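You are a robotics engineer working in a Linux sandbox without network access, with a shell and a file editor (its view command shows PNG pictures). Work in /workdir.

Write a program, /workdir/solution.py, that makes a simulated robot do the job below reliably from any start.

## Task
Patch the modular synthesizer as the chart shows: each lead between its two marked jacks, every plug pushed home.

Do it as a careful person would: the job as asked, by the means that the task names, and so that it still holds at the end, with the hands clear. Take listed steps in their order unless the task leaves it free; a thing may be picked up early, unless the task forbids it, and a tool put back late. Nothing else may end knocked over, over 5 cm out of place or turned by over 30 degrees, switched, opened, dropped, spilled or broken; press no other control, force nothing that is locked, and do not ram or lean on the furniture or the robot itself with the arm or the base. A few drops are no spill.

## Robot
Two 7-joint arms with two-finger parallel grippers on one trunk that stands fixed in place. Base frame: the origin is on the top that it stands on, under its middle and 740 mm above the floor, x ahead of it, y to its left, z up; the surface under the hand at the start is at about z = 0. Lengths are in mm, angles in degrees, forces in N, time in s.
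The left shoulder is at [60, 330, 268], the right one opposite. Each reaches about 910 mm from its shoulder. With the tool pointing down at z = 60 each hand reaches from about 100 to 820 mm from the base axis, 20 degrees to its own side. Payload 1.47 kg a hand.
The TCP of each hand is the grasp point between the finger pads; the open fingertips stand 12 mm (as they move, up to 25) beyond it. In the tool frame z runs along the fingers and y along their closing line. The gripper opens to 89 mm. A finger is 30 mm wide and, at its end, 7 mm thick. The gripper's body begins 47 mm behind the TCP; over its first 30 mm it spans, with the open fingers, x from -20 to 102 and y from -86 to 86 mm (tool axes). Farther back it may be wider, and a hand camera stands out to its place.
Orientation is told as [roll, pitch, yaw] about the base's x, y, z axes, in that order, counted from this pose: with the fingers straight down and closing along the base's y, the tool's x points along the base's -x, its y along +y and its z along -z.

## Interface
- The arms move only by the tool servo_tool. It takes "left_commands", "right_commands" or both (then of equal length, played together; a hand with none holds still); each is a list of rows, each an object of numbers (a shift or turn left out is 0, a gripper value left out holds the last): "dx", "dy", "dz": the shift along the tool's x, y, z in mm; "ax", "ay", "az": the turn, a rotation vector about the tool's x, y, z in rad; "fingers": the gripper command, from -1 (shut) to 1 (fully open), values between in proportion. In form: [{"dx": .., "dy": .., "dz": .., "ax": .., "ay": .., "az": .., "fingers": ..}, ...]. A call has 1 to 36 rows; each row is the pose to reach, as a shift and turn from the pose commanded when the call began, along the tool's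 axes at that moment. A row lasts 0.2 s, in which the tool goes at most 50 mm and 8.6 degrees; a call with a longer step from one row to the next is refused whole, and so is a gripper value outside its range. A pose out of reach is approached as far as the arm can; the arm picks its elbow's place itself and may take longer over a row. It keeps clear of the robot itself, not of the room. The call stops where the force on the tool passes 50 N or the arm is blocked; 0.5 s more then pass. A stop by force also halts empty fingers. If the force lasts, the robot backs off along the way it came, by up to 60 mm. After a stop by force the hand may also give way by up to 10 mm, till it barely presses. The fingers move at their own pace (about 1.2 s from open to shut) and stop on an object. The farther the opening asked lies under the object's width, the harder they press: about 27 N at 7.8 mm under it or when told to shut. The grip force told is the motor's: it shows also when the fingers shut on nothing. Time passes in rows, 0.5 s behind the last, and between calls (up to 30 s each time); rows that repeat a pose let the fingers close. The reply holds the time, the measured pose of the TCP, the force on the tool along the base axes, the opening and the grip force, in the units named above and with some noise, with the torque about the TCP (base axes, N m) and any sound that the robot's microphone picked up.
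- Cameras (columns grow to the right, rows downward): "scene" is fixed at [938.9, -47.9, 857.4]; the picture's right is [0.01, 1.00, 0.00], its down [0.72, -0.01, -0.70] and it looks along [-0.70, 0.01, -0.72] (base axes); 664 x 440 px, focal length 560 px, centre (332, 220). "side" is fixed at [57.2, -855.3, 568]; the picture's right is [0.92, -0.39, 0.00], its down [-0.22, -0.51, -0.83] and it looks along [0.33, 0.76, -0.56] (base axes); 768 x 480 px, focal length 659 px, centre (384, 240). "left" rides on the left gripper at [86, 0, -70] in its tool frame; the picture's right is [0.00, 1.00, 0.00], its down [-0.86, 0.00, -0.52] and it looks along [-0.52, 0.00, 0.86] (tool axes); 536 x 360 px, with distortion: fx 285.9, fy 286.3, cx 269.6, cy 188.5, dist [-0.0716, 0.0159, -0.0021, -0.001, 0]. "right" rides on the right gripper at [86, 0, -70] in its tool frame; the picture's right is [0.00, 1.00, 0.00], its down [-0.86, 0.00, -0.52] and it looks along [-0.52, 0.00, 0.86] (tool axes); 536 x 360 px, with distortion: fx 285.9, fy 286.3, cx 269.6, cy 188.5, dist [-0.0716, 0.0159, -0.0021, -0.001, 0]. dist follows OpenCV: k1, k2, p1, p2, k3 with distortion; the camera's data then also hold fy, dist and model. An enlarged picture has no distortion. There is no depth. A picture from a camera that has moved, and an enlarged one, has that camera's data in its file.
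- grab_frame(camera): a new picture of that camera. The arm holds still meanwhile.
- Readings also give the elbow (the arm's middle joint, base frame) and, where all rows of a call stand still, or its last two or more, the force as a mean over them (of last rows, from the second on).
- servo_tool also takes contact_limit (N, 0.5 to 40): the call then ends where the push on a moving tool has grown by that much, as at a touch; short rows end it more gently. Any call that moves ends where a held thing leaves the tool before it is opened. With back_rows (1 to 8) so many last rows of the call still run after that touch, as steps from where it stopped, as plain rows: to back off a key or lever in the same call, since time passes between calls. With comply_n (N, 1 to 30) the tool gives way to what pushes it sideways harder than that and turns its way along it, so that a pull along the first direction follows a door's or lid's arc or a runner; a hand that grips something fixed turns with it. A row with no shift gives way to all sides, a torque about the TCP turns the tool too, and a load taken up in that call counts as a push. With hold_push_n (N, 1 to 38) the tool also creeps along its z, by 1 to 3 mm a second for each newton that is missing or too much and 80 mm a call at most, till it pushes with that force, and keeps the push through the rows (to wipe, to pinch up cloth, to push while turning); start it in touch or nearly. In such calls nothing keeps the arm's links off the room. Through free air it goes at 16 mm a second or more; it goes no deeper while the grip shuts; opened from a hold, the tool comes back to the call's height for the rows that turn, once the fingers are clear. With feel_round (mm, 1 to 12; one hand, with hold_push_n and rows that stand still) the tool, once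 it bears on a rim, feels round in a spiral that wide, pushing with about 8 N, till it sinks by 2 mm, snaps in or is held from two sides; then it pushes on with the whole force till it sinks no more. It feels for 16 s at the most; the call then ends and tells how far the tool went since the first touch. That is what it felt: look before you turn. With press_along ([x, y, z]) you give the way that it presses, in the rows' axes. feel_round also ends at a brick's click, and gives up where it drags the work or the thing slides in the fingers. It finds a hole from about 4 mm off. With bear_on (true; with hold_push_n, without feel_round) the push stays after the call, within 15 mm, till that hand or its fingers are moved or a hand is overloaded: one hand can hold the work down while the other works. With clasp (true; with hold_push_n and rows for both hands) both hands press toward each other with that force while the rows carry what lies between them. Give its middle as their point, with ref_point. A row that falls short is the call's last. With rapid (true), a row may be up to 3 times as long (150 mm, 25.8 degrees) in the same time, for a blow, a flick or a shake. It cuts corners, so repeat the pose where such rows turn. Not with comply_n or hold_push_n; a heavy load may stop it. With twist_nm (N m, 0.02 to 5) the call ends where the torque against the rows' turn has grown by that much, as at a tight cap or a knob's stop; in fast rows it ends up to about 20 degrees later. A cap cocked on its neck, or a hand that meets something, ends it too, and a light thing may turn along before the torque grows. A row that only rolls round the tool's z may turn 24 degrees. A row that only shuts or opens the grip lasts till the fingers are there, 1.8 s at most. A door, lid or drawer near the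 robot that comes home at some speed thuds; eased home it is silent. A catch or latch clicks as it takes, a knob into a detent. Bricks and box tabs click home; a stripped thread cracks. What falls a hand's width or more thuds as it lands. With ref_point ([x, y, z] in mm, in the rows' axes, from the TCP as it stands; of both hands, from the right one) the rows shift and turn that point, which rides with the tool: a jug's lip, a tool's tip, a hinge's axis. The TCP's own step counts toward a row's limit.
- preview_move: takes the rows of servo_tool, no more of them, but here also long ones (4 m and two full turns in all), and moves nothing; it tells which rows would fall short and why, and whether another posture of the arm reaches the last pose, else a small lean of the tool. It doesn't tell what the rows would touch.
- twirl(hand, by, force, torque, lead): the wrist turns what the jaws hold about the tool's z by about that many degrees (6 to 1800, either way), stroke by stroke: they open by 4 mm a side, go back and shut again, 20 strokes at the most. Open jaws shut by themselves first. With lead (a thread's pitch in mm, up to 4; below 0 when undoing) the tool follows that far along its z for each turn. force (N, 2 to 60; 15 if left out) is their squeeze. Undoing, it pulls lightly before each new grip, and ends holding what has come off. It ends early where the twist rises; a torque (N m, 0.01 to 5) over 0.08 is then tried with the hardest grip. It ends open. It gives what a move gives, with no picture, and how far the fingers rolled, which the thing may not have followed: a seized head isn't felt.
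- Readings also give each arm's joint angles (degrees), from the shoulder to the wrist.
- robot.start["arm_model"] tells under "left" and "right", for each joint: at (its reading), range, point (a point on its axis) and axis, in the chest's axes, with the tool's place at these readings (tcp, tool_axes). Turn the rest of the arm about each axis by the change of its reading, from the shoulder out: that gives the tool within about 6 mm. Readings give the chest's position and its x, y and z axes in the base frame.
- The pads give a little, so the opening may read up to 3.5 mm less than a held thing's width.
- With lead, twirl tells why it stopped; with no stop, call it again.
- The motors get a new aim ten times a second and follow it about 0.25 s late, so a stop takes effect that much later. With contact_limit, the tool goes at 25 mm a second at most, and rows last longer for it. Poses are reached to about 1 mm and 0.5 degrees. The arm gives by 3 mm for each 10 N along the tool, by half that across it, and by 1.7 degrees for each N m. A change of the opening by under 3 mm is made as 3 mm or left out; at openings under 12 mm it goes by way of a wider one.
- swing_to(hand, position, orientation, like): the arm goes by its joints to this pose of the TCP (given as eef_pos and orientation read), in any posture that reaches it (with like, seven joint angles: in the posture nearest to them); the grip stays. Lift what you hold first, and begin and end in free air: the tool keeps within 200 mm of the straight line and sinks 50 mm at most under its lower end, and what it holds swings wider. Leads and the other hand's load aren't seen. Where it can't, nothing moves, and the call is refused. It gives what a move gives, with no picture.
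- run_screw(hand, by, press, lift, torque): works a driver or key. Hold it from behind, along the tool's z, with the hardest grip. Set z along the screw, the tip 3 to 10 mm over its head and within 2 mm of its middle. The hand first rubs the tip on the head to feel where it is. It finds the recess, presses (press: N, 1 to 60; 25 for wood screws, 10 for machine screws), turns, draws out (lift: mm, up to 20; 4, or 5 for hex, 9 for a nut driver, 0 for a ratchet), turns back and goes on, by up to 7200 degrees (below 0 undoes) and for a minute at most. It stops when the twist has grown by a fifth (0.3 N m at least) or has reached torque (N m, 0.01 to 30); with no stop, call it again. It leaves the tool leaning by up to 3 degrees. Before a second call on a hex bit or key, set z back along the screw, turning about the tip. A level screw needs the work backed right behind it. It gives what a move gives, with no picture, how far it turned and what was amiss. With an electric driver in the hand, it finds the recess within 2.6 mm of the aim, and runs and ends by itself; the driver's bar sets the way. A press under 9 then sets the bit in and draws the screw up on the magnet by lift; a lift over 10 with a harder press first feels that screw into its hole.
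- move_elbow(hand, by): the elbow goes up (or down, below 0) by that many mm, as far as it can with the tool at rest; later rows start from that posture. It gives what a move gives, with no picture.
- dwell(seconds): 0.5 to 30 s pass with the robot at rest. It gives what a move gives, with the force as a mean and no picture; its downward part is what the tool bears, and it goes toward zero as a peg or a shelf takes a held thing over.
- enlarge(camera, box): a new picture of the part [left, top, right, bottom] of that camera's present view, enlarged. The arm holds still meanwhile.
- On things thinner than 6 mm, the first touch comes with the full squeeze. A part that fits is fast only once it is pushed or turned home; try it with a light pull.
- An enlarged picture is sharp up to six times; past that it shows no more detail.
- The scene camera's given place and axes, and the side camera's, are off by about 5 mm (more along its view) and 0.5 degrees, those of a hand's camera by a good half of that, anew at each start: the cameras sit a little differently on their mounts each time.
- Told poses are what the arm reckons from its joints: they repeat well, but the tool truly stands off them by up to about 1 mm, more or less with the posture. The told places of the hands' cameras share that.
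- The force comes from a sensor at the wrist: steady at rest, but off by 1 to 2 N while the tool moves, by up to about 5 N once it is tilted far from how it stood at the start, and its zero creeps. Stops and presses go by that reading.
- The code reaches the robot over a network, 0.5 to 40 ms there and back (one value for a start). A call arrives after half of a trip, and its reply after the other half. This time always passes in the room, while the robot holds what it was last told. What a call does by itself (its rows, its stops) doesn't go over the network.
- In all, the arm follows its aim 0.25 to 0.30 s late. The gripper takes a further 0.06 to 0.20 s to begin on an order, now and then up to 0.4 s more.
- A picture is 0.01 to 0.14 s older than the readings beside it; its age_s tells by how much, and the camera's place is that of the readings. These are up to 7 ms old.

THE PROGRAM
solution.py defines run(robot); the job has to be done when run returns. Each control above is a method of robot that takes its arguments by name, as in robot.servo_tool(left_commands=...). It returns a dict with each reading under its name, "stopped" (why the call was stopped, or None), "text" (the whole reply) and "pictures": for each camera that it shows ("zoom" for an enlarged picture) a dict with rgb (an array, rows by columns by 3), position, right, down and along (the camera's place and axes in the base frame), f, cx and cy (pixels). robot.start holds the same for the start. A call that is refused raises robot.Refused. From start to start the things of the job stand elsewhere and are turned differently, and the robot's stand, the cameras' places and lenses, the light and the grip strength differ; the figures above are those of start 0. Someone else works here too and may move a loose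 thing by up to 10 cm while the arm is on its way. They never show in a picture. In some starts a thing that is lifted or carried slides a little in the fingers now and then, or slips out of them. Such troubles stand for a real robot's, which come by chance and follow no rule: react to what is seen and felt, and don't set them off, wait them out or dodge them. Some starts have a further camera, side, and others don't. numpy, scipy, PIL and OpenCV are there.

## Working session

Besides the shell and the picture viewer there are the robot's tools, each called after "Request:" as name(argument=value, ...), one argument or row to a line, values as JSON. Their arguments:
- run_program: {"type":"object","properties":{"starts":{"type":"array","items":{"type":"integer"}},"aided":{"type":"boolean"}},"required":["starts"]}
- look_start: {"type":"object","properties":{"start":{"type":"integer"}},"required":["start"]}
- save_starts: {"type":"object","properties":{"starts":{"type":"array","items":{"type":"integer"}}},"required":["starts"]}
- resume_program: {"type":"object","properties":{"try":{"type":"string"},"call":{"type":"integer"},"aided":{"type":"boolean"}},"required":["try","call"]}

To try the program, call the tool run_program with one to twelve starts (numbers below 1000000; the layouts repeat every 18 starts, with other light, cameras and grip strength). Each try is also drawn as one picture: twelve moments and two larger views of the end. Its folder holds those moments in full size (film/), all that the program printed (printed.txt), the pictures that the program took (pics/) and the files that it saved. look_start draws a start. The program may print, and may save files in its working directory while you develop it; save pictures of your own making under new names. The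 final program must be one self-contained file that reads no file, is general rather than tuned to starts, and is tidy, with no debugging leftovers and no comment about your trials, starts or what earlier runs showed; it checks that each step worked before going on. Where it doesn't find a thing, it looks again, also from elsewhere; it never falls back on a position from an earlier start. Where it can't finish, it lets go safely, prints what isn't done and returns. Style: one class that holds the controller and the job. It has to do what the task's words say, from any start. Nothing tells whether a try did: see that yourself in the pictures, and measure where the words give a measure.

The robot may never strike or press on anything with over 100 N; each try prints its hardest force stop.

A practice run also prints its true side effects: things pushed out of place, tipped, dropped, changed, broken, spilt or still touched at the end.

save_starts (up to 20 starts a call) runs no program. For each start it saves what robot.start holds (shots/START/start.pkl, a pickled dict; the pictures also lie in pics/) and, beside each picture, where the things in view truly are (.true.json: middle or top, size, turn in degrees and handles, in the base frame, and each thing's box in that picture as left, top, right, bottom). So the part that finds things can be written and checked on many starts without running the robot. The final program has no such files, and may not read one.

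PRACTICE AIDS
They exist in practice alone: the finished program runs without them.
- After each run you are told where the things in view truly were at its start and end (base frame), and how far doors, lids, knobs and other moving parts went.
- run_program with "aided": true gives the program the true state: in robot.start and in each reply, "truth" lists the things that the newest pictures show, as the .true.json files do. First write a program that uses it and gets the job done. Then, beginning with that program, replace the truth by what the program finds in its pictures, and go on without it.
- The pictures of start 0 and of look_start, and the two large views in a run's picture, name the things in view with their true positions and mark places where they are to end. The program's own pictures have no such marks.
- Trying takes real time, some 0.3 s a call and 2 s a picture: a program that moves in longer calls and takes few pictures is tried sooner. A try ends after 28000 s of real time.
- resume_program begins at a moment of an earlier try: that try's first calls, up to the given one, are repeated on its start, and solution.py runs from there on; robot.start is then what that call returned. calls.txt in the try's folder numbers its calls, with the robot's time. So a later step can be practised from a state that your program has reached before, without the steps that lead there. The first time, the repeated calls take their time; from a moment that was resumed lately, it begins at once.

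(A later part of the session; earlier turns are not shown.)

```bash
cd /workdir; cat src/40_plug.py dev_tail.py exp.py
```

```text
    # ---------------------------------------------------------------- cords and plugs

    def sight(self, view, name, points):
        """Like sample, with nan also where the synthesizer's case is in the way."""
        local, lens = self.to_panel(points), self.to_panel(self.camera(view)[0])
        below = np.minimum(local[..., 2:], 0)
        top = local + (lens - local) * below / (below - max(lens[2], 1))
        hidden = (local[..., 2] < -3) & (np.abs(top[..., :2]) < CASE).all(-1)
        return np.where(hidden, np.nan, self.sample(view, name, points))

    def trace(self, views, colour):
        """Points of a lead, and how thick it is there.

        Each pixel of its colour is followed to the height at which the other views show that colour too.
        """
        heights = np.arange(3.0, 310, 3.5)
        points, thickness = [], []
        shapes = [self.lead_shape(view, colour) for view in views]
        for view, (depth, ridge) in zip(views, shapes):
            view.maps["lead"] = cv2.GaussianBlur(1.0 * (depth > 0), (0, 0), 1.0) + 0 * self.layer(view, colour)
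            view.maps["ridge"] = ridge
        for view, (depth, ridge) in zip(views, shapes):
            rows, columns = np.nonzero((depth > 0) & (ridge > 0.8 * maximum_filter(ridge, 3)))
            if not len(rows):
                continue
            chosen = self.random.permutation(len(rows))[:800]
            rows, columns = rows[chosen], columns[chosen]
            lens, rays = self.camera(view)[0], self.rays(view, np.c_[columns, rows])
            ranges = (heights - lens[2]) / np.minimum(rays[:, 2:], -0.1)
            line = lens + rays[:, None] * ranges[..., None]
            seen = np.array([self.sight(other, "lead", line) for other in views])
            votes = np.nansum(np.minimum(seen * 6, 1.7) - 0.7, 0) + 0.4 * (heights < 12)
            ray, height = np.nonzero(votes > np.maximum(2.35, votes.max(1, keepdims=True) - 0.3))
            centred = np.zeros(votes.shape)
            centred[ray, height] = np.nansum([self.sample(other, "ridge", line[ray, height]) for other in views], 0)
            best, sure = (np.arange(len(rows)), centred.argmax(1)), centred.max(1) > 0
            points += list(line[best][sure])
            thickness += list((depth[rows, columns] * ranges[best] / view.focus[0])[sure])
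        points, thickness = np.reshape(points, (-1, 3)), np.array(thickness)
        on_chart = (points - self.on_chart(self.chart, [0, 0])) @ self.chart_frame(self.chart).T
        keep = (np.abs(on_chart[:, 0]) > CHART_SIZE[0] / 2) | (on_chart[:, 2] < -30)
        keep &= cKDTree(points).query_ball_point(points, 9, return_length=True) > 4
        return points[keep], thickness[keep]

    def lead_shape(self, view, colour):
        """How deep each pixel lies within a slim patch of a colour, and a map that peaks along its middle."""
        tint = np.nan_to_num(self.layer(view, colour))
        ground = cv2.medianBlur((255 * tint).astype(np.uint8), 31) / 255
        tint = cv2.GaussianBlur(tint, (0, 0), 0.7) - 3 * maximum_filter(ground, 9)
        patches, count = label(tint > 0.27, np.ones((3, 3)))
        real = np.bincount(patches.ravel(), np.maximum(tint - 0.3, 0).ravel(), count + 1) > 4
        solid = cv2.morphologyEx((real[patches] & (patches > 0)).astype(np.uint8), cv2.MORPH_CLOSE, np.ones((3, 3)))
        depth = distance_transform_edt(solid)
        return depth, cv2.GaussianBlur(depth + solid * tint, (0, 0), 1.0)

    def plug_score(self, views, colour, middles, axes):
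        """From 0 to 1, how well the views show plugs with these barrel middles and axes."""
        s, radius, across = np.array(PLUG_INSIDE + PLUG_OUTSIDE, float).T[..., None]
        values = []
        for view in views:
            side = self.unit(np.cross(axes, self.camera(view)[0] - middles))[:, None]
            points = (middles[:, None] + (MIDDLE - s) * axes[:, None] + across * side
                      + np.sqrt(np.maximum(radius ** 2 - across ** 2, 0)) * np.cross(side, axes[:, None]))
            values.append(self.sight(view, colour, points))
        count = np.isfinite(values).sum(0)
        mean = np.nansum(values, 0) / np.maximum(count, min(2, len(views)))
        mean[:, len(PLUG_INSIDE):] += 0.2 * (count[:, len(PLUG_INSIDE):] == 0)
        return mean[:, :len(PLUG_INSIDE)].mean(1) - mean[:, len(PLUG_INSIDE):].mean(1)

    def match_plug(self, views, colour, middle, axis, spread, swing, normal=None):
        """The plug that the views show best near a guess, kept in the plane of a normal if one is given."""
        plane = np.eye(3) - (0 if normal is None else np.outer(normal, normal))
        middles, axes = middle[None], axis[None]
        for scale, count in ((1, 2500), (0.4, 600), (0.2, 300), (0.1, 300), (0.05, 300)):
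            parents = self.random.integers(len(middles), size=count)
            noise = scale * self.random.normal(size=(2, count, 3)) @ plane
            middles = np.r_[middles, middles[parents] + spread * noise[0]]
            axes = np.r_[axes, self.unit(axes[parents] + swing * noise[1])]
            score = self.plug_score(views, colour, middles, axes)
            stray = 0.01 * (np.linalg.norm(middles - middle, axis=1) / spread + np.linalg.norm(axes - axis, axis=1) / swing)
            best = np.argsort(stray - score)[:10]
            middles, axes, score = middles[best], axes[best], score[best]
        middle, axis = middles[:5].mean(0), self.unit(axes[:5].mean(0))
        return Record(colour=colour, tip=middle + MIDDLE * axis, axis=axis, score=score[0])

    def find_plugs(self, views, colour, points, thickness):
        """The plugs at the thick places of a traced lead, the clearest first."""
        plugs = []
        points = points[np.argsort(-thickness)[:np.sum(thickness > 5.5)]]
        for _ in range(6):
            if not len(points):
                break
            near = np.linalg.norm((points - points[0]) * [1, 1, 0.4], axis=1) < 18
            middle = np.median(points[near], 0)
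            plug = self.match_plug(views, colour, middle, UP, 4, 50)
            if middle[2] < 25:
                level = np.r_[middle[:2], self.floor(views[0].hand) + RADIUS]
                lying = self.match_plug(views, colour, level, self.heading(180), 5, 50, UP)
                plug = lying if lying.score > plug.score - 0.05 else plug
            if plug.score > 0.6:
                plugs.append(plug)
                near |= self.beside(points, plug) < 14
            points = points[~near]
        plugs.sort(key=lambda plug: -plug.score)
        return [plug for i, plug in enumerate(plugs)
                if all(self.beside(np.array([plug.tip - MIDDLE * plug.axis]), other)[0] > 12 for other in plugs[:i])]

    def beside(self, points, plug):
        """How far points lie from a plug's body, seen from above."""
        ends = (plug.tip - np.array([[COLLAR], [TAIL]]) * plug.axis) * [1, 1, 0]
        return self.rod_distance(points * [1, 1, 0], ends[:1], ends[1:])[:, 0]

    def plug_edges(self, lens, tip, axis):
        """Points on the edges that a plug shows to a lens, and the ways across those edges."""
        s, radius, slope, side, angle = PLUG_EDGES[:, :5].T[..., None]
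        ahead = (lens - tip) @ axis
        offset = lens - tip - ahead * axis
        angle = angle + side * np.arccos(np.clip((radius - slope * (ahead + s)) / np.linalg.norm(offset), -1, 1))
        outward = np.cos(angle) * self.unit(offset) + np.sin(angle) * np.cross(axis, self.unit(offset))
        points = tip - s * axis + radius * outward
        across = self.unit(np.cross(np.where(side, slope * outward - axis, np.cross(axis, outward)), points - lens))
        return points, across * np.sign(np.sum(across * np.where(side, outward, axis), 1, keepdims=True))

    def edge_strength(self, view, colour, points, across, steps):
        """From 0 to 1, how clearly a view shows each of a plug's edges at steps across it."""
        lines, half = points[:, None] + steps[:, None] * across[:, None], 0.5 * across[:, None]
        pixels = np.linalg.norm(self.project(view, points + across) - self.project(view, points), axis=1)
        rise = np.gradient([self.sample(view, name, lines) for name in "RGB"], steps, axis=2) / (pixels[:, None] + 0.1)
        sign = PLUG_EDGES[:, 5:]
        strength = np.where(sign, np.maximum(sign * rise.sum(0) / 3 ** 0.5, 0), np.linalg.norm(rise, axis=0))
        fading = np.clip(2 * (self.sample(view, colour, lines - half) - self.sample(view, colour, lines + half)), 0, 1)
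        strength = np.nan_to_num(strength * np.where(PLUG_EDGES[:, :1] == BARREL, fading, 1))
        return strength / (strength + 0.5)

    def fit_plug(self, view, guess, trust=1.0):
        """A plug fitted from coarse to fine to its edges in an enlarged view; trust keeps it near the guess."""
        lens, steps = self.camera(view)[0], np.arange(-4, 4.01, 0.05)
        pivots = np.linalg.svd(guess.axis[None])[2][1:]
        prior = (trust * np.array([0.1, 0.1, 0.1, 3, 3])) ** 2

        def moved(values):
            axis = self.unit(guess.axis + values[3:] @ pivots)
            return guess.tip + values[:3] + BARREL * (axis - guess.axis), axis

        values = np.zeros(5)
        for blur in (1.0, 0.5, 0.25, 0.12, 0.06):
            points, across = self.plug_edges(lens, *moved(values))
            effect = np.array([np.sum((self.plug_edges(lens, *moved(values + nudge))[0] - points) * across, 1)
                               for nudge in np.eye(5) / 1000]) * 1000
            table = gaussian_filter1d(self.edge_strength(view, guess.colour, points, across, steps), blur / 0.05)
            table /= (table.max(1, keepdims=True) + table.max()) / 2 + 0.02
            spread = np.linalg.cholesky(np.linalg.inv(effect @ effect.T / len(points) / blur ** 2 + np.diag(prior)))
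            changes = np.zeros((1, 5))
            for scale in (1.5, 0.7, 0.3):
                noise = scale * self.random.normal(size=(400, 5)) @ spread.T
                changes = np.r_[changes, self.random.choice(changes, len(noise)) + noise]
                spots = np.broadcast_arrays(np.arange(len(points)), (changes @ effect - steps[0]) / 0.05)
                score = map_coordinates(table, spots, order=1).mean(1)
                best = np.argsort(0.003 * (values + changes) ** 2 @ prior - score)[:12]
                changes, score = changes[best], score[best]
            values = values + changes[:5].mean(0)
        tip, axis = moved(values)
        return Record(colour=guess.colour, tip=tip, axis=axis, score=score[0])

    def recognise(self, view, plug, spread):
        """The plug as an enlarged view shows it, sought from where it is expected and from other leans."""
        middle = plug.tip - MIDDLE * plug.axis
        ray = self.unit(middle - self.camera(view)[0])
        lean = self.unit(ray - (ray @ plug.axis) * plug.axis)
        steady = self.fit_plug(view, plug, 12)
        if steady.score > 0.78:
            return steady
        starts = [self.match_plug([view], plug.colour, middle, self.unit(plug.axis + tilt * lean), spread, 0.2, ray)
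                  for tilt in (0, -0.4, 0.4)]
        free = self.fit_plug(view, max((self.fit_plug(view, start) for start in [plug, *starts]),
                                       key=lambda fit: fit.score))
        return free if free.score > steady.score + (0.08 if free.score < 0.75 else 0.02) else steady

    def survey(self, hand, stations):
        """Look over the hand's side of the table from some stations."""
        views = [self.look(hand) for station in stations if self.visit(hand, station)]
        if len(views) >= 3:
            self.study(views)
        return len(views) >= 3

    def study(self, views):
        """Map the cords and find the plugs that are not home."""
        self.loose = []
        stubs = np.reshape([self.mouth(jack) for jack in [*self.seated, *self.proud]], (-1, 3))
        for colour in COLOURS:
            points, thickness = self.trace(views, colour)
            self.cords[colour] = points[np.unique(points // 3, axis=0, return_index=True)[1]]
            free = self.rod_distance(points, stubs, stubs + 80 * UP).min(1, initial=99) > 16
            plugs = [Record(colour=colour, tip=self.mouth(jack) + (self.proud[jack] - COLLAR) * UP, axis=-UP, score=1.0)
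                     for jack in self.patch[colour] if jack in self.proud]
            if len(plugs) < len(self.open_jacks(colour)):
                plugs += self.find_plugs(views, colour, points[free], thickness[free])
            self.loose += plugs[:len(self.open_jacks(colour))]

    def open_jacks(self, colour):
        return [jack for jack in self.patch[colour] if jack not in self.seated]

    def inspect(self, hand, plug, spread):
        """Look closely at a plug near where it is expected.  Gives it as it is seen, or None."""
        corners = np.r_[np.eye(3), -np.eye(3)] * (5 + spread)
        view = self.look(hand, np.concatenate([plug.tip - s * plug.axis + corners for s in (0, TAIL)]))
        seen = self.recognise(view, plug, spread)
        return seen if seen.score > 0.58 else None

    def rise(self, hand, jack):
        """How far the plug in a jack stands above home, seen from aslant; inf if there is none, nan if unclear.

        The lower edge of its barrel is measured against the front edge of the jack's washer.
        """
        centre, heights = self.on_panel([*JACKS[jack], 0], hand), np.arange(-4, 42, 0.2)
        view = self.look(hand, centre + 20 * UP + 28 * np.r_[np.eye(3), -np.eye(3)])
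        front = self.unit((self.camera(view)[0] - centre) * [1, 1, 0])
        spokes = np.array([front @ self.turn("z", angle) for angle in np.linspace(-30, 30, 7)])
        lifted = centre + heights[:, None, None] * UP
        tint = self.sample(view, self.seated[jack], lifted + RADIUS * spokes)
        light = self.sample(view, "light", lifted[heights < 4] + WASHER * spokes)
        if np.isnan(tint).any() or np.isnan(light).any():
            return np.nan
        if tint.mean() < 0.05:
            return np.inf
        barrel, washer = heights[[np.cumsum(0.5 * tint.max() - tint, 0).argmax(0), np.diff(light, axis=0).argmin(0)]]
        rises = barrel - washer - (NUT + BARREL - COLLAR)
        rise = np.median(rises)
        return rise if np.sum(np.abs(rises - rise) < 0.7) >= 5 and rise > -2 else np.nan

    def reopen(self, jack, rise):
        """Note that the plug in a jack is not home."""
        del self.seated[jack]
        if rise < COLLAR:
            self.proud[jack] = rise

    def check(self, hand):
        """Look from the side at the plugs on the hand's half of the panel, and note those that are not home."""
        rises = {jack: [] for jack in self.seated if SIDE[hand] * JACKS[jack][1] > 0}
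        for station in CHECK_STATIONS:
            if rises and self.visit(hand, station):
                rises = {jack: [*seen, self.rise(hand, jack)] for jack, seen in rises.items()}
                rises = {jack: seen for jack, seen in rises.items() if not seen[-1] < PROUD}
        for jack, seen in rises.items():
            if not np.isnan(seen).all():
                self.reopen(jack, np.nanmin(seen))


import pickle, time, copy
np.set_printoptions(precision=1, suppress=True, linewidth=250)
def I(v): return '('+' '.join('%.0f'%x for x in np.ravel(v))+')'
def AZ(v): return np.degrees(np.arctan2(v[1],v[0]))%360
def P(p): return None if p is None else '%s%s az%.0f el%.0f s%.2f'%(p.colour[0],I(p.tip),AZ(p.axis),np.degrees(np.arcsin(p.axis[2])),getattr(p,'score',0))
class Dev(Patcher):
    def __init__(self, robot):
        self.n=0; self.nos=0; self.out=open('trace.txt','w'); self.verbose=None; self.events=[]
        super().__init__(robot); self.log=[]; self.t0=time.time(); self.tag='cal'; self.last=None; self.arg=None
    def say(self,*a): print('[c%d %.0fs p%d]'%(self.n,self.state['t'],len(self.log)),*a,flush=True,file=self.out)
    def note(self,*a): self.say('!!',*a); self.events.append(' '.join(map(str,a))+'@%d'%self.n)
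    def call(self, control, **a):
        self.n+=1
        try: r=super().call(control, **a)
        except self.robot.Refused as e:
            self.say('  REFUSED',control,str(e)[:200]); raise
        if r.get('stopped'):
            h=a.get('hand') or ('left' if 'left_commands' in a else 'right')
            if 'as much as was asked' in r['stopped']: self.say('  touch',sys._getframe(2).f_code.co_name,sys._getframe(3).f_code.co_name,I(self.pose(h)[0]),I(self.force(h)))
            else: self.note('STOP',control,r['stopped'][:120])
        known=('t:','left','right','chest','head','stop')
        extra=[l for l in r['text'].split('\n') if l and not l.startswith(known) and control not in('grab_frame','enlarge','preview_move')]
        if extra:
            if self.verbose is not None: self.verbose.append(str(extra))
            else: self.say('  text',extra)
        return r
    def look(self, hand, points=None):
        v=super().look(hand, points)
        d=dict(vars(v)); d['maps']={}; d['rgb']=cv2.imencode('.png',v.rgb)[1]
        self.log.append(dict(view=d,tag=self.tag,t=self.state['t'],pose=self.pose(hand),truth=self.state.get('truth'),held=copy.deepcopy(self.held[hand]),seated=dict(self.seated),n=self.n,arg=copy.deepcopy(self.arg),joints={h:self.joints(h) for h in HANDS}))
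        return v
    def snap(self):
        cam='side' if 'side' in self.robot.start['pictures'] else 'scene'
        self.call('grab_frame',camera=cam)
    def calibrate(self,h):
        r=super().calibrate(h); self.say('cal',h,r,self.mount[h]*[1,1,1,57,57,57],self.panel.get(h),self.chart)
        if not r: self.note('calibration failed',h)
        return r
    def survey(self,hand,st):
        self.tag='survey'; r=super().survey(hand,st); self.say('SURVEY',hand,'; '.join(P(p) for p in self.loose)); self.dump(); return r
    def plan(self,hand):
        self.nos=0; t=time.time(); g=super().plan(hand)
        self.say('PLAN',g and '%s -> %s slant %d behind %d side %s J%s cost %.1f'%(P(g.plug),g.jack,g.slant,g.held.behind,g.side,I(np.degrees(g.joints)),g.cost),'nos',self.nos,'%.0fs'%(time.time()-t)); return g
    def approach(self,hand,g):
        r=super().approach(hand,g)
        if not r: self.note('approach failed',P(g.plug))
        return r
    def inspect(self,hand,plug,*a):
        self.tag='inspect'; self.arg=(plug,a); r=super().inspect(hand,plug,*a); self.tag='zoom'; self.last=r
        if self.held[hand] is None or r is None: self.say(' inspect',P(r))
        return r
    def measure(self,hand):
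        r=super().measure(hand); h=self.held[hand]; self.say(' measure',r,h.tip,'slant %.1f'%np.degrees(np.arctan2(h.axis[0],h.axis[2])),'s%.2f'%(self.last.score if self.last else 0),'w',self.width(hand),'F',I(self.force(hand)))
        if not r: self.note('lost w%.0f'%self.width(hand))
        elif not self.last and not h.behind: self.note('unseen')
        return r
    def take(self,hand,g):
        r=super().take(hand,g)
        if not r: self.note('take failed',P(g.plug))
        return r
    def carry(self,hand,f):
        r=super().carry(hand,f); self.say('CARRY',r and '%.0f'%AZ(getattr(r,'side',UP)),I(np.degrees(self.joints(hand))),'snag %.0f'%self.snag(hand,self.joints(hand)[None],self.held[hand])[0]); self.snap()
        if not r: self.note('carry failed')
        return r
    def lay_down(self,hand):
        self.note('lay',self.held[hand].colour,self.held[hand].behind); super().lay_down(hand); self.snap()
    def enter(self,hand,jack,side):
        self.tag='jack'; self.arg=jack; self.look(hand, self.mouth(jack,hand) + 16 * self.heading(np.arange(0, 360, 45.0)))
        n=self.n; r=super().enter(hand,jack,side); self.say('ENTER',r,'tries',(self.n-n+2)//4)
        if not r: self.note('enter failed',jack)
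        elif self.n-n>3: self.events.append('e%d'%((self.n-n+2)//4))
        return r
    def depth(self,hand,jack):
        r=super().depth(hand,jack)
        if self.verbose is not None: self.verbose.append('%.1f/%.0f'%(r,self.force(hand)[2]))
        return r
    def press(self,hand,jack,zero,force):
        self.verbose=[]; r=super().press(hand,jack,zero,force); v,self.verbose=self.verbose,None; self.say('PRESS',r,*v)
        if not r: self.note('no snap',jack,force)
        return r
    def possible(self,hand,pose):
        r=super().possible(hand,pose); self.nos+=not r; return r
    def rise(self,hand,jack):
        r=super().rise(hand,jack); self.rises.append('%s %.1f'%(jack,r)); return r
    def seat(self,hand,jack,*a):
        self.rises=[]; self.tag='seat'; self.arg=jack; r=super().seat(hand,jack,*a); self.say('SEAT',r,self.rises); self.snap()
        if not r: self.note('seat failed',self.rises)
        return r
    def check(self,hand):
        self.rises=[]; self.tag='check'; n=set(self.seated); super().check(hand); self.say('CHECK',hand,list(dict.fromkeys(self.rises)))
        if n-set(self.seated): self.note('unseated',n-set(self.seated))
    def travel(self,hand,goal,pose,*a,**k):
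        n=self.n; r=super().travel(hand,goal,pose,*a,**k)
        if not r: self.say('  travel failed' if self.n>n else '  no route',I(pose[0]),I(np.degrees(goal)),'at',I(self.pose(hand)[0]),I(np.degrees(self.joints(hand))))
        return r
    def dump(self):
        pickle.dump(dict(log=self.log,mount=self.mount,panel=self.panel,chart=self.chart,patch=self.patch,seated=self.seated,grey=self.grey),open('log.pkl','wb'))
import sys
def run(robot):
    d=Dev(robot)
    try: d.job()
    finally: d.dump(); print(len(d.seated),'; '.join(d.events))
```

```bash
cd /workdir; cat src/50_plan.py
```

```text
    # ---------------------------------------------------------------- planning

    def hold(self, plug, slant, behind=0.0):
        """A plug in the tool frame when the fingers' corners take its barrel, or its cord that far behind it.

        Its cord leads to an anchor, to which it is tied if the lead's other plug is in a jack.
        """
        flip, way = np.sign(slant), 1 if abs(slant) <= 90 else -1
        sin, cos = np.sin(np.radians(abs(slant))), np.cos(np.radians(slant))
        axis, normal = np.array([flip * sin, 0, cos]), np.array([flip * cos, 0, -sin])
        reach = MIDDLE + behind + way * (0.18 * min(abs(slant), 180 - abs(slant)) - 1)
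        tied = [self.mouth(jack) + 90 * UP for jack in self.patch[plug.colour] if jack in self.seated]
        free = [other.tip - 130 * other.axis for other in self.loose if other.colour == plug.colour and other is not plug]
        return Record(colour=plug.colour, tip=np.array([-12.5 * flip * way, 0, 22]) + 3 * normal + reach * axis,
                      axis=axis, behind=behind, anchor=(tied + free + [plug.tip - 200 * plug.axis])[0], tied=bool(tied))

    def tool_pose(self, held, tip, axis, side):
        """The tool pose that brings a held plug to a tip and axis, with the hand toward a side of it."""
        side = self.unit(side - (side @ axis) * axis)
        normal = self.unit(held.axis[2] * held.axis - UP)
        axes = np.c_[axis, side, np.cross(axis, side)] @ np.array([held.axis, normal, np.cross(held.axis, normal)])
        return tip - axes @ held.tip, axes

    def rate(self, hand, poses, balls, world, ways):
        """Postures for tool poses that are come to along ways, as (index of the pose, joints, cost)."""
        place, axes = (np.array(part) for part in zip(*poses))
        parts = np.linspace(0, 1, 4)[:, None, None, None]
        centres = place[:, None] + balls[:, :3] @ axes.transpose(0, 2, 1) + parts * ways[:, None]
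        gaps = (self.room(centres, world) - balls[:, 3]).min(0)
        press = self.cord_press(centres, balls[:, 3], world).max(0)
        tips = balls[:, 3] < 10
        cost = (0.3 * np.maximum(4 - gaps[:, ~tips].min(1), 0) + 0.6 * press[:, tips].max(1)
                + 0.06 * press[:, ~tips].max(1))
        clear = np.flatnonzero((gaps[:, tips].min(1) > -0.5) & (gaps[:, ~tips].min(1) > -1))
        owner, joints = self.postures(hand, [poses[i] for i in clear])
        if not len(owner):
            return []
        owner = clear[owner]
        raised, exact = self.solve(hand, place[owner] + ways[owner], axes[owner], joints, False, 8)
        gaps = self.gaps(hand, joints, balls, world)[0]
        clear = exact & (gaps[:, len(balls):].min(1) > 0) & (gaps.min(1) > -2)
        cost = cost[owner] + np.maximum(self.strain(hand, joints), self.strain(hand, raised))
        return list(zip(owner[clear], raised[clear], cost[clear]))

    def sides(self, axis):
        """The sides from which the hand may come to a plug or cord with this axis."""
        if abs(axis[2]) > 0.7:
            sides = self.heading(np.arange(0, 360, 30.0))
        else:
            across = self.unit(np.cross(axis, UP))
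            sides = np.array([np.cross(across, axis) + roll * across for roll in (0, -0.12, 0.12, -0.5, 0.5)])
        return self.unit(sides - np.outer(sides @ axis, axis))

    def grasps(self, hand, plug, options):
        """The possible ones of some options (slant, behind, tip, axis, side) to take a plug or its cord."""
        if not options:
            return []
        holds = [self.hold(plug, slant, behind) for slant, behind, *_ in options]
        poses = [self.tool_pose(held, *option[2:]) for held, option in zip(holds, options)]
        ways = 1.5 * HOVER * np.array([option[-1] for option in options])
        world = self.obstacles(hand, None if holds[0].behind else plug)
        if holds[0].behind:
            world.cords = self.cloud(self.cords[other] for other in COLOURS if other != plug.colour)
        return [Record(plug=plug, slant=options[i][0], held=holds[i], side=options[i][-1], joints=joints, jack=None,
                       goal=poses[i], pose=(poses[i][0] + ways[i], poses[i][1]), cost=cost + 3 * abs(poses[i][1][2, 1]))
                for i, joints, cost in self.rate(hand, poses, self.hand_balls(OPENING), world, ways)]

    def plug_grasps(self, hand, plug):
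        slants = SLANTS if self.standing(plug) else SLANTS + STEEP_SLANTS
        return self.grasps(hand, plug, [(slant, 0, plug.tip, plug.axis, side)
                                        for slant in slants for side in self.sides(plug.axis)])

    def cord_grasps(self, hand, plug):
        """The ways to take a plug by its cord, which is followed from the plug's end."""
        points, way = self.cords[plug.colour], -plug.axis
        spots, seen = [plug.tip - TAIL * plug.axis], [False]
        while len(spots) < 14 and (len(spots) < 4 or any(seen[-3:])):
            near = points[np.linalg.norm(points - spots[-1] - 16 * way, axis=1) < 11]
            seen.append(len(near) > 1)
            way = self.unit(near.mean(0) - spots[-1]) if seen[-1] else way
            spots.append(spots[-1] + 16 * way)
        options = []
        for i in np.flatnonzero(seen[:-1]):
            axis, behind = self.unit(spots[i - 1] - spots[i + 1]), TAIL - MIDDLE + 16 * i
            lying = spots[i][2] < self.floor(hand) + 12
            axis = self.unit(axis * [1, 1, 0]) if lying else axis
            for side in self.sides(axis)[:1 if lying else None]:
                spot = spots[i] - 6 * side
                spot[2] = max(spot[2], self.floor(hand) + 6.2)
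                options += [(slant, behind, spot + (MIDDLE + behind) * axis, axis, side) for slant in CORD_SLANTS]
        return self.grasps(hand, plug, options)

    def insertions(self, hand, held, jack, world):
        """The ways to put a held plug into a jack, each with the posture that hovers over it."""
        sides = self.heading(np.arange(0, 360, 12.0))
        poses = [self.tool_pose(held, self.mouth(jack, hand) - COLLAR * UP, -UP, side) for side in sides]
        way = (COLLAR + HOVER) * UP
        rated = self.rate(hand, poses, self.hand_balls(OPENING - 4), world, np.tile(way, (len(poses), 1)))
        return [Record(side=sides[i], joints=joints, goal=poses[i], pose=(poses[i][0] + way, poses[i][1]),
                       cost=cost + max(sides[i] @ (self.on_panel([1, 0, 0]) - self.on_panel([0, 0, 0])), 0))
                for i, joints, cost in rated]

    def layings(self, hand, held):
        """The ways to lay a held plug down beside the case, where it is easily taken again."""
        world, poses, costs = self.obstacles(hand), [], []
        for x, y, azimuth in itertools.product((-80, -30, 20, 70), (250, 290, 330, 370), (75, 105, 135, 165)):
            tail = self.on_panel([x, SIDE[hand] * y, RADIUS + 5 - PANEL_HEIGHT], hand)
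            axis = self.heading(SIDE[hand] * azimuth)
            body = tail + np.array([[0], [MIDDLE - 25], [TAIL]]) * axis
            crowd = np.maximum(50 - world.cords.query(body)[0], 0).max()
            slack = abs(np.linalg.norm(held.anchor - tail) - 210)
            if abs(body[2, 1]) < TABLE_REACH and self.room(body + 20 * UP, world).min() > 25:
                poses.append(self.tool_pose(held, body[2], axis, UP))
                costs.append(crowd / 8 + slack / 50 + 2 * axis @ self.unit(held.anchor - tail)
                             + 3 * (y < 280 and azimuth > 120))
        ways = np.tile(HOVER * UP, (len(poses), 1))
        rated = self.rate(hand, poses, self.hand_balls(OPENING), world, ways) if poses else []
        return [Record(joints=joints, goal=poses[i], pose=(poses[i][0] + ways[i], poses[i][1]), cost=cost + costs[i])
                for i, joints, cost in rated]

    def rank(self, hand, start, held, ways):
        """Ways to bring a held plug somewhere from a posture, as (cost, way), the best first."""
        if not ways:
            return []
        change = np.array([way.joints for way in ways]) - start
        path = start + np.linspace(0.2, 1, 9)[:, None, None] * change
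        snag = self.snag(hand, path.reshape(-1, 7), held).reshape(len(path), -1)
        costs = [way.cost for way in ways] + 0.15 * np.sum(change ** 2, 1) + 0.06 * snag.max(0) + 0.08 * snag[-1]
        return [(costs[i], ways[i]) for i in np.argsort(costs)]

    def feasible(self, hand, ways):
        """Those of the ways whose goals the robot can take, found one by one."""
        verdicts = {}
        for way in ways:
            key = id(way.goal)
            if key not in verdicts and len(verdicts) < 80:
                verdicts[key] = self.possible(hand, way.goal)
            if verdicts.get(key):
                yield way

    def standing(self, plug):
        """The open jack of its lead in which a plug stands, or None."""
        for jack in self.open_jacks(plug.colour):
            offset = plug.tip - self.mouth(jack)
            if plug.axis[2] < -0.9 and np.linalg.norm(offset[:2]) < 8 and offset[2] < 0:
                return jack
        return None

    def next_jack(self, plug):
        """A lead goes first into its nearer jack, so that its other plug stays beside the case."""
        taken = [self.standing(other) for other in self.loose if other is not plug]
        jacks = sorted(self.open_jacks(plug.colour),
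                       key=lambda jack: (jack in taken, abs(self.to_panel(plug.tip)[1] - JACKS[jack][1])))
        return self.standing(plug) or jacks[0]

    def burden(self, colour):
        """How far another unfinished lead lies above this one where the two meet."""
        mine, rise = self.cords[colour], 0.0
        for other in COLOURS:
            theirs = self.cords[other]
            apart = np.linalg.norm(mine[:, None, :2] - theirs[:, :2], axis=2)
            if other != colour and self.open_jacks(other) and apart.min(initial=99) < 9:
                upper, lower = theirs[(apart < 14).any(0), 2], mine[(apart < 14).any(1), 2]
                rise = max(rise, upper.clip(0, 25).mean() - lower.clip(0, 25).mean())
        return rise

    def urgency(self, plug):
        """Lower for plugs that should go first: of a lead that is begun or lies on top, and for the back row."""
        begun = len(self.open_jacks(plug.colour)) == 1
        front = min(JACKS[jack][0] for jack in self.patch[plug.colour]) < -30
        return (-20 * begun - 20 * bool(self.standing(plug)) + 3 * front + 4 * min(self.burden(plug.colour), 2)
                + 60 * max(0.85 - plug.score, 0))

    def choices(self, hand, plug):
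        """The grasps of a plug with their costs; those without a jack only serve to lay it elsewhere."""
        jack, world = self.next_jack(plug), self.obstacles(hand, plug)
        if self.standing(plug):
            return [Record(**vars(grasp) | {"jack": jack}) for grasp in self.plug_grasps(hand, plug)]
        world.cords = self.cloud(self.cords[other] for other in COLOURS if other != plug.colour)
        ways = {slant: self.insertions(hand, self.hold(plug, slant), jack, world) for slant in SLANTS}
        if not any(ways.values()):
            return []
        detour = 12 + 3 * self.relaid.count(plug.colour)
        grasps = self.plug_grasps(hand, plug)
        for grasp in grasps:
            ranked = self.rank(hand, grasp.joints, grasp.held, ways.get(grasp.slant))
            direct = ranked[0][0] + ((grasp.slant - 48) / 14) ** 2 if ranked else np.inf
            grasp.jack = jack if direct < detour else None
            grasp.cost += min(direct, detour) + (grasp.slant < 0)
        for grasp in self.cord_grasps(hand, plug):
            grasp.cost += detour + 2 + grasp.held.behind / 40 + abs(abs(grasp.slant) - 90) / 30
            grasps.append(grasp)
        return grasps

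    def plan(self, hand):
        """The best grasp of a loose plug for this hand, or None.  What was tried before counts against it."""
        grasps = []
        for plug in self.loose:
            if SIDE[hand] * self.to_panel(plug.tip)[1] < -120:
                continue
            tried = [place for tip, place in self.tried if np.linalg.norm(plug.tip - tip) < 20]
            urgency = self.urgency(plug) + 2 * len(tried)
            for grasp in self.choices(hand, plug):
                grasp.cost += urgency + sum(6 for place in tried if np.linalg.norm(grasp.pose[0] - place) < 25)
                grasps.append(grasp)
        return next(self.feasible(hand, sorted(grasps, key=lambda grasp: grasp.cost)), None)
```

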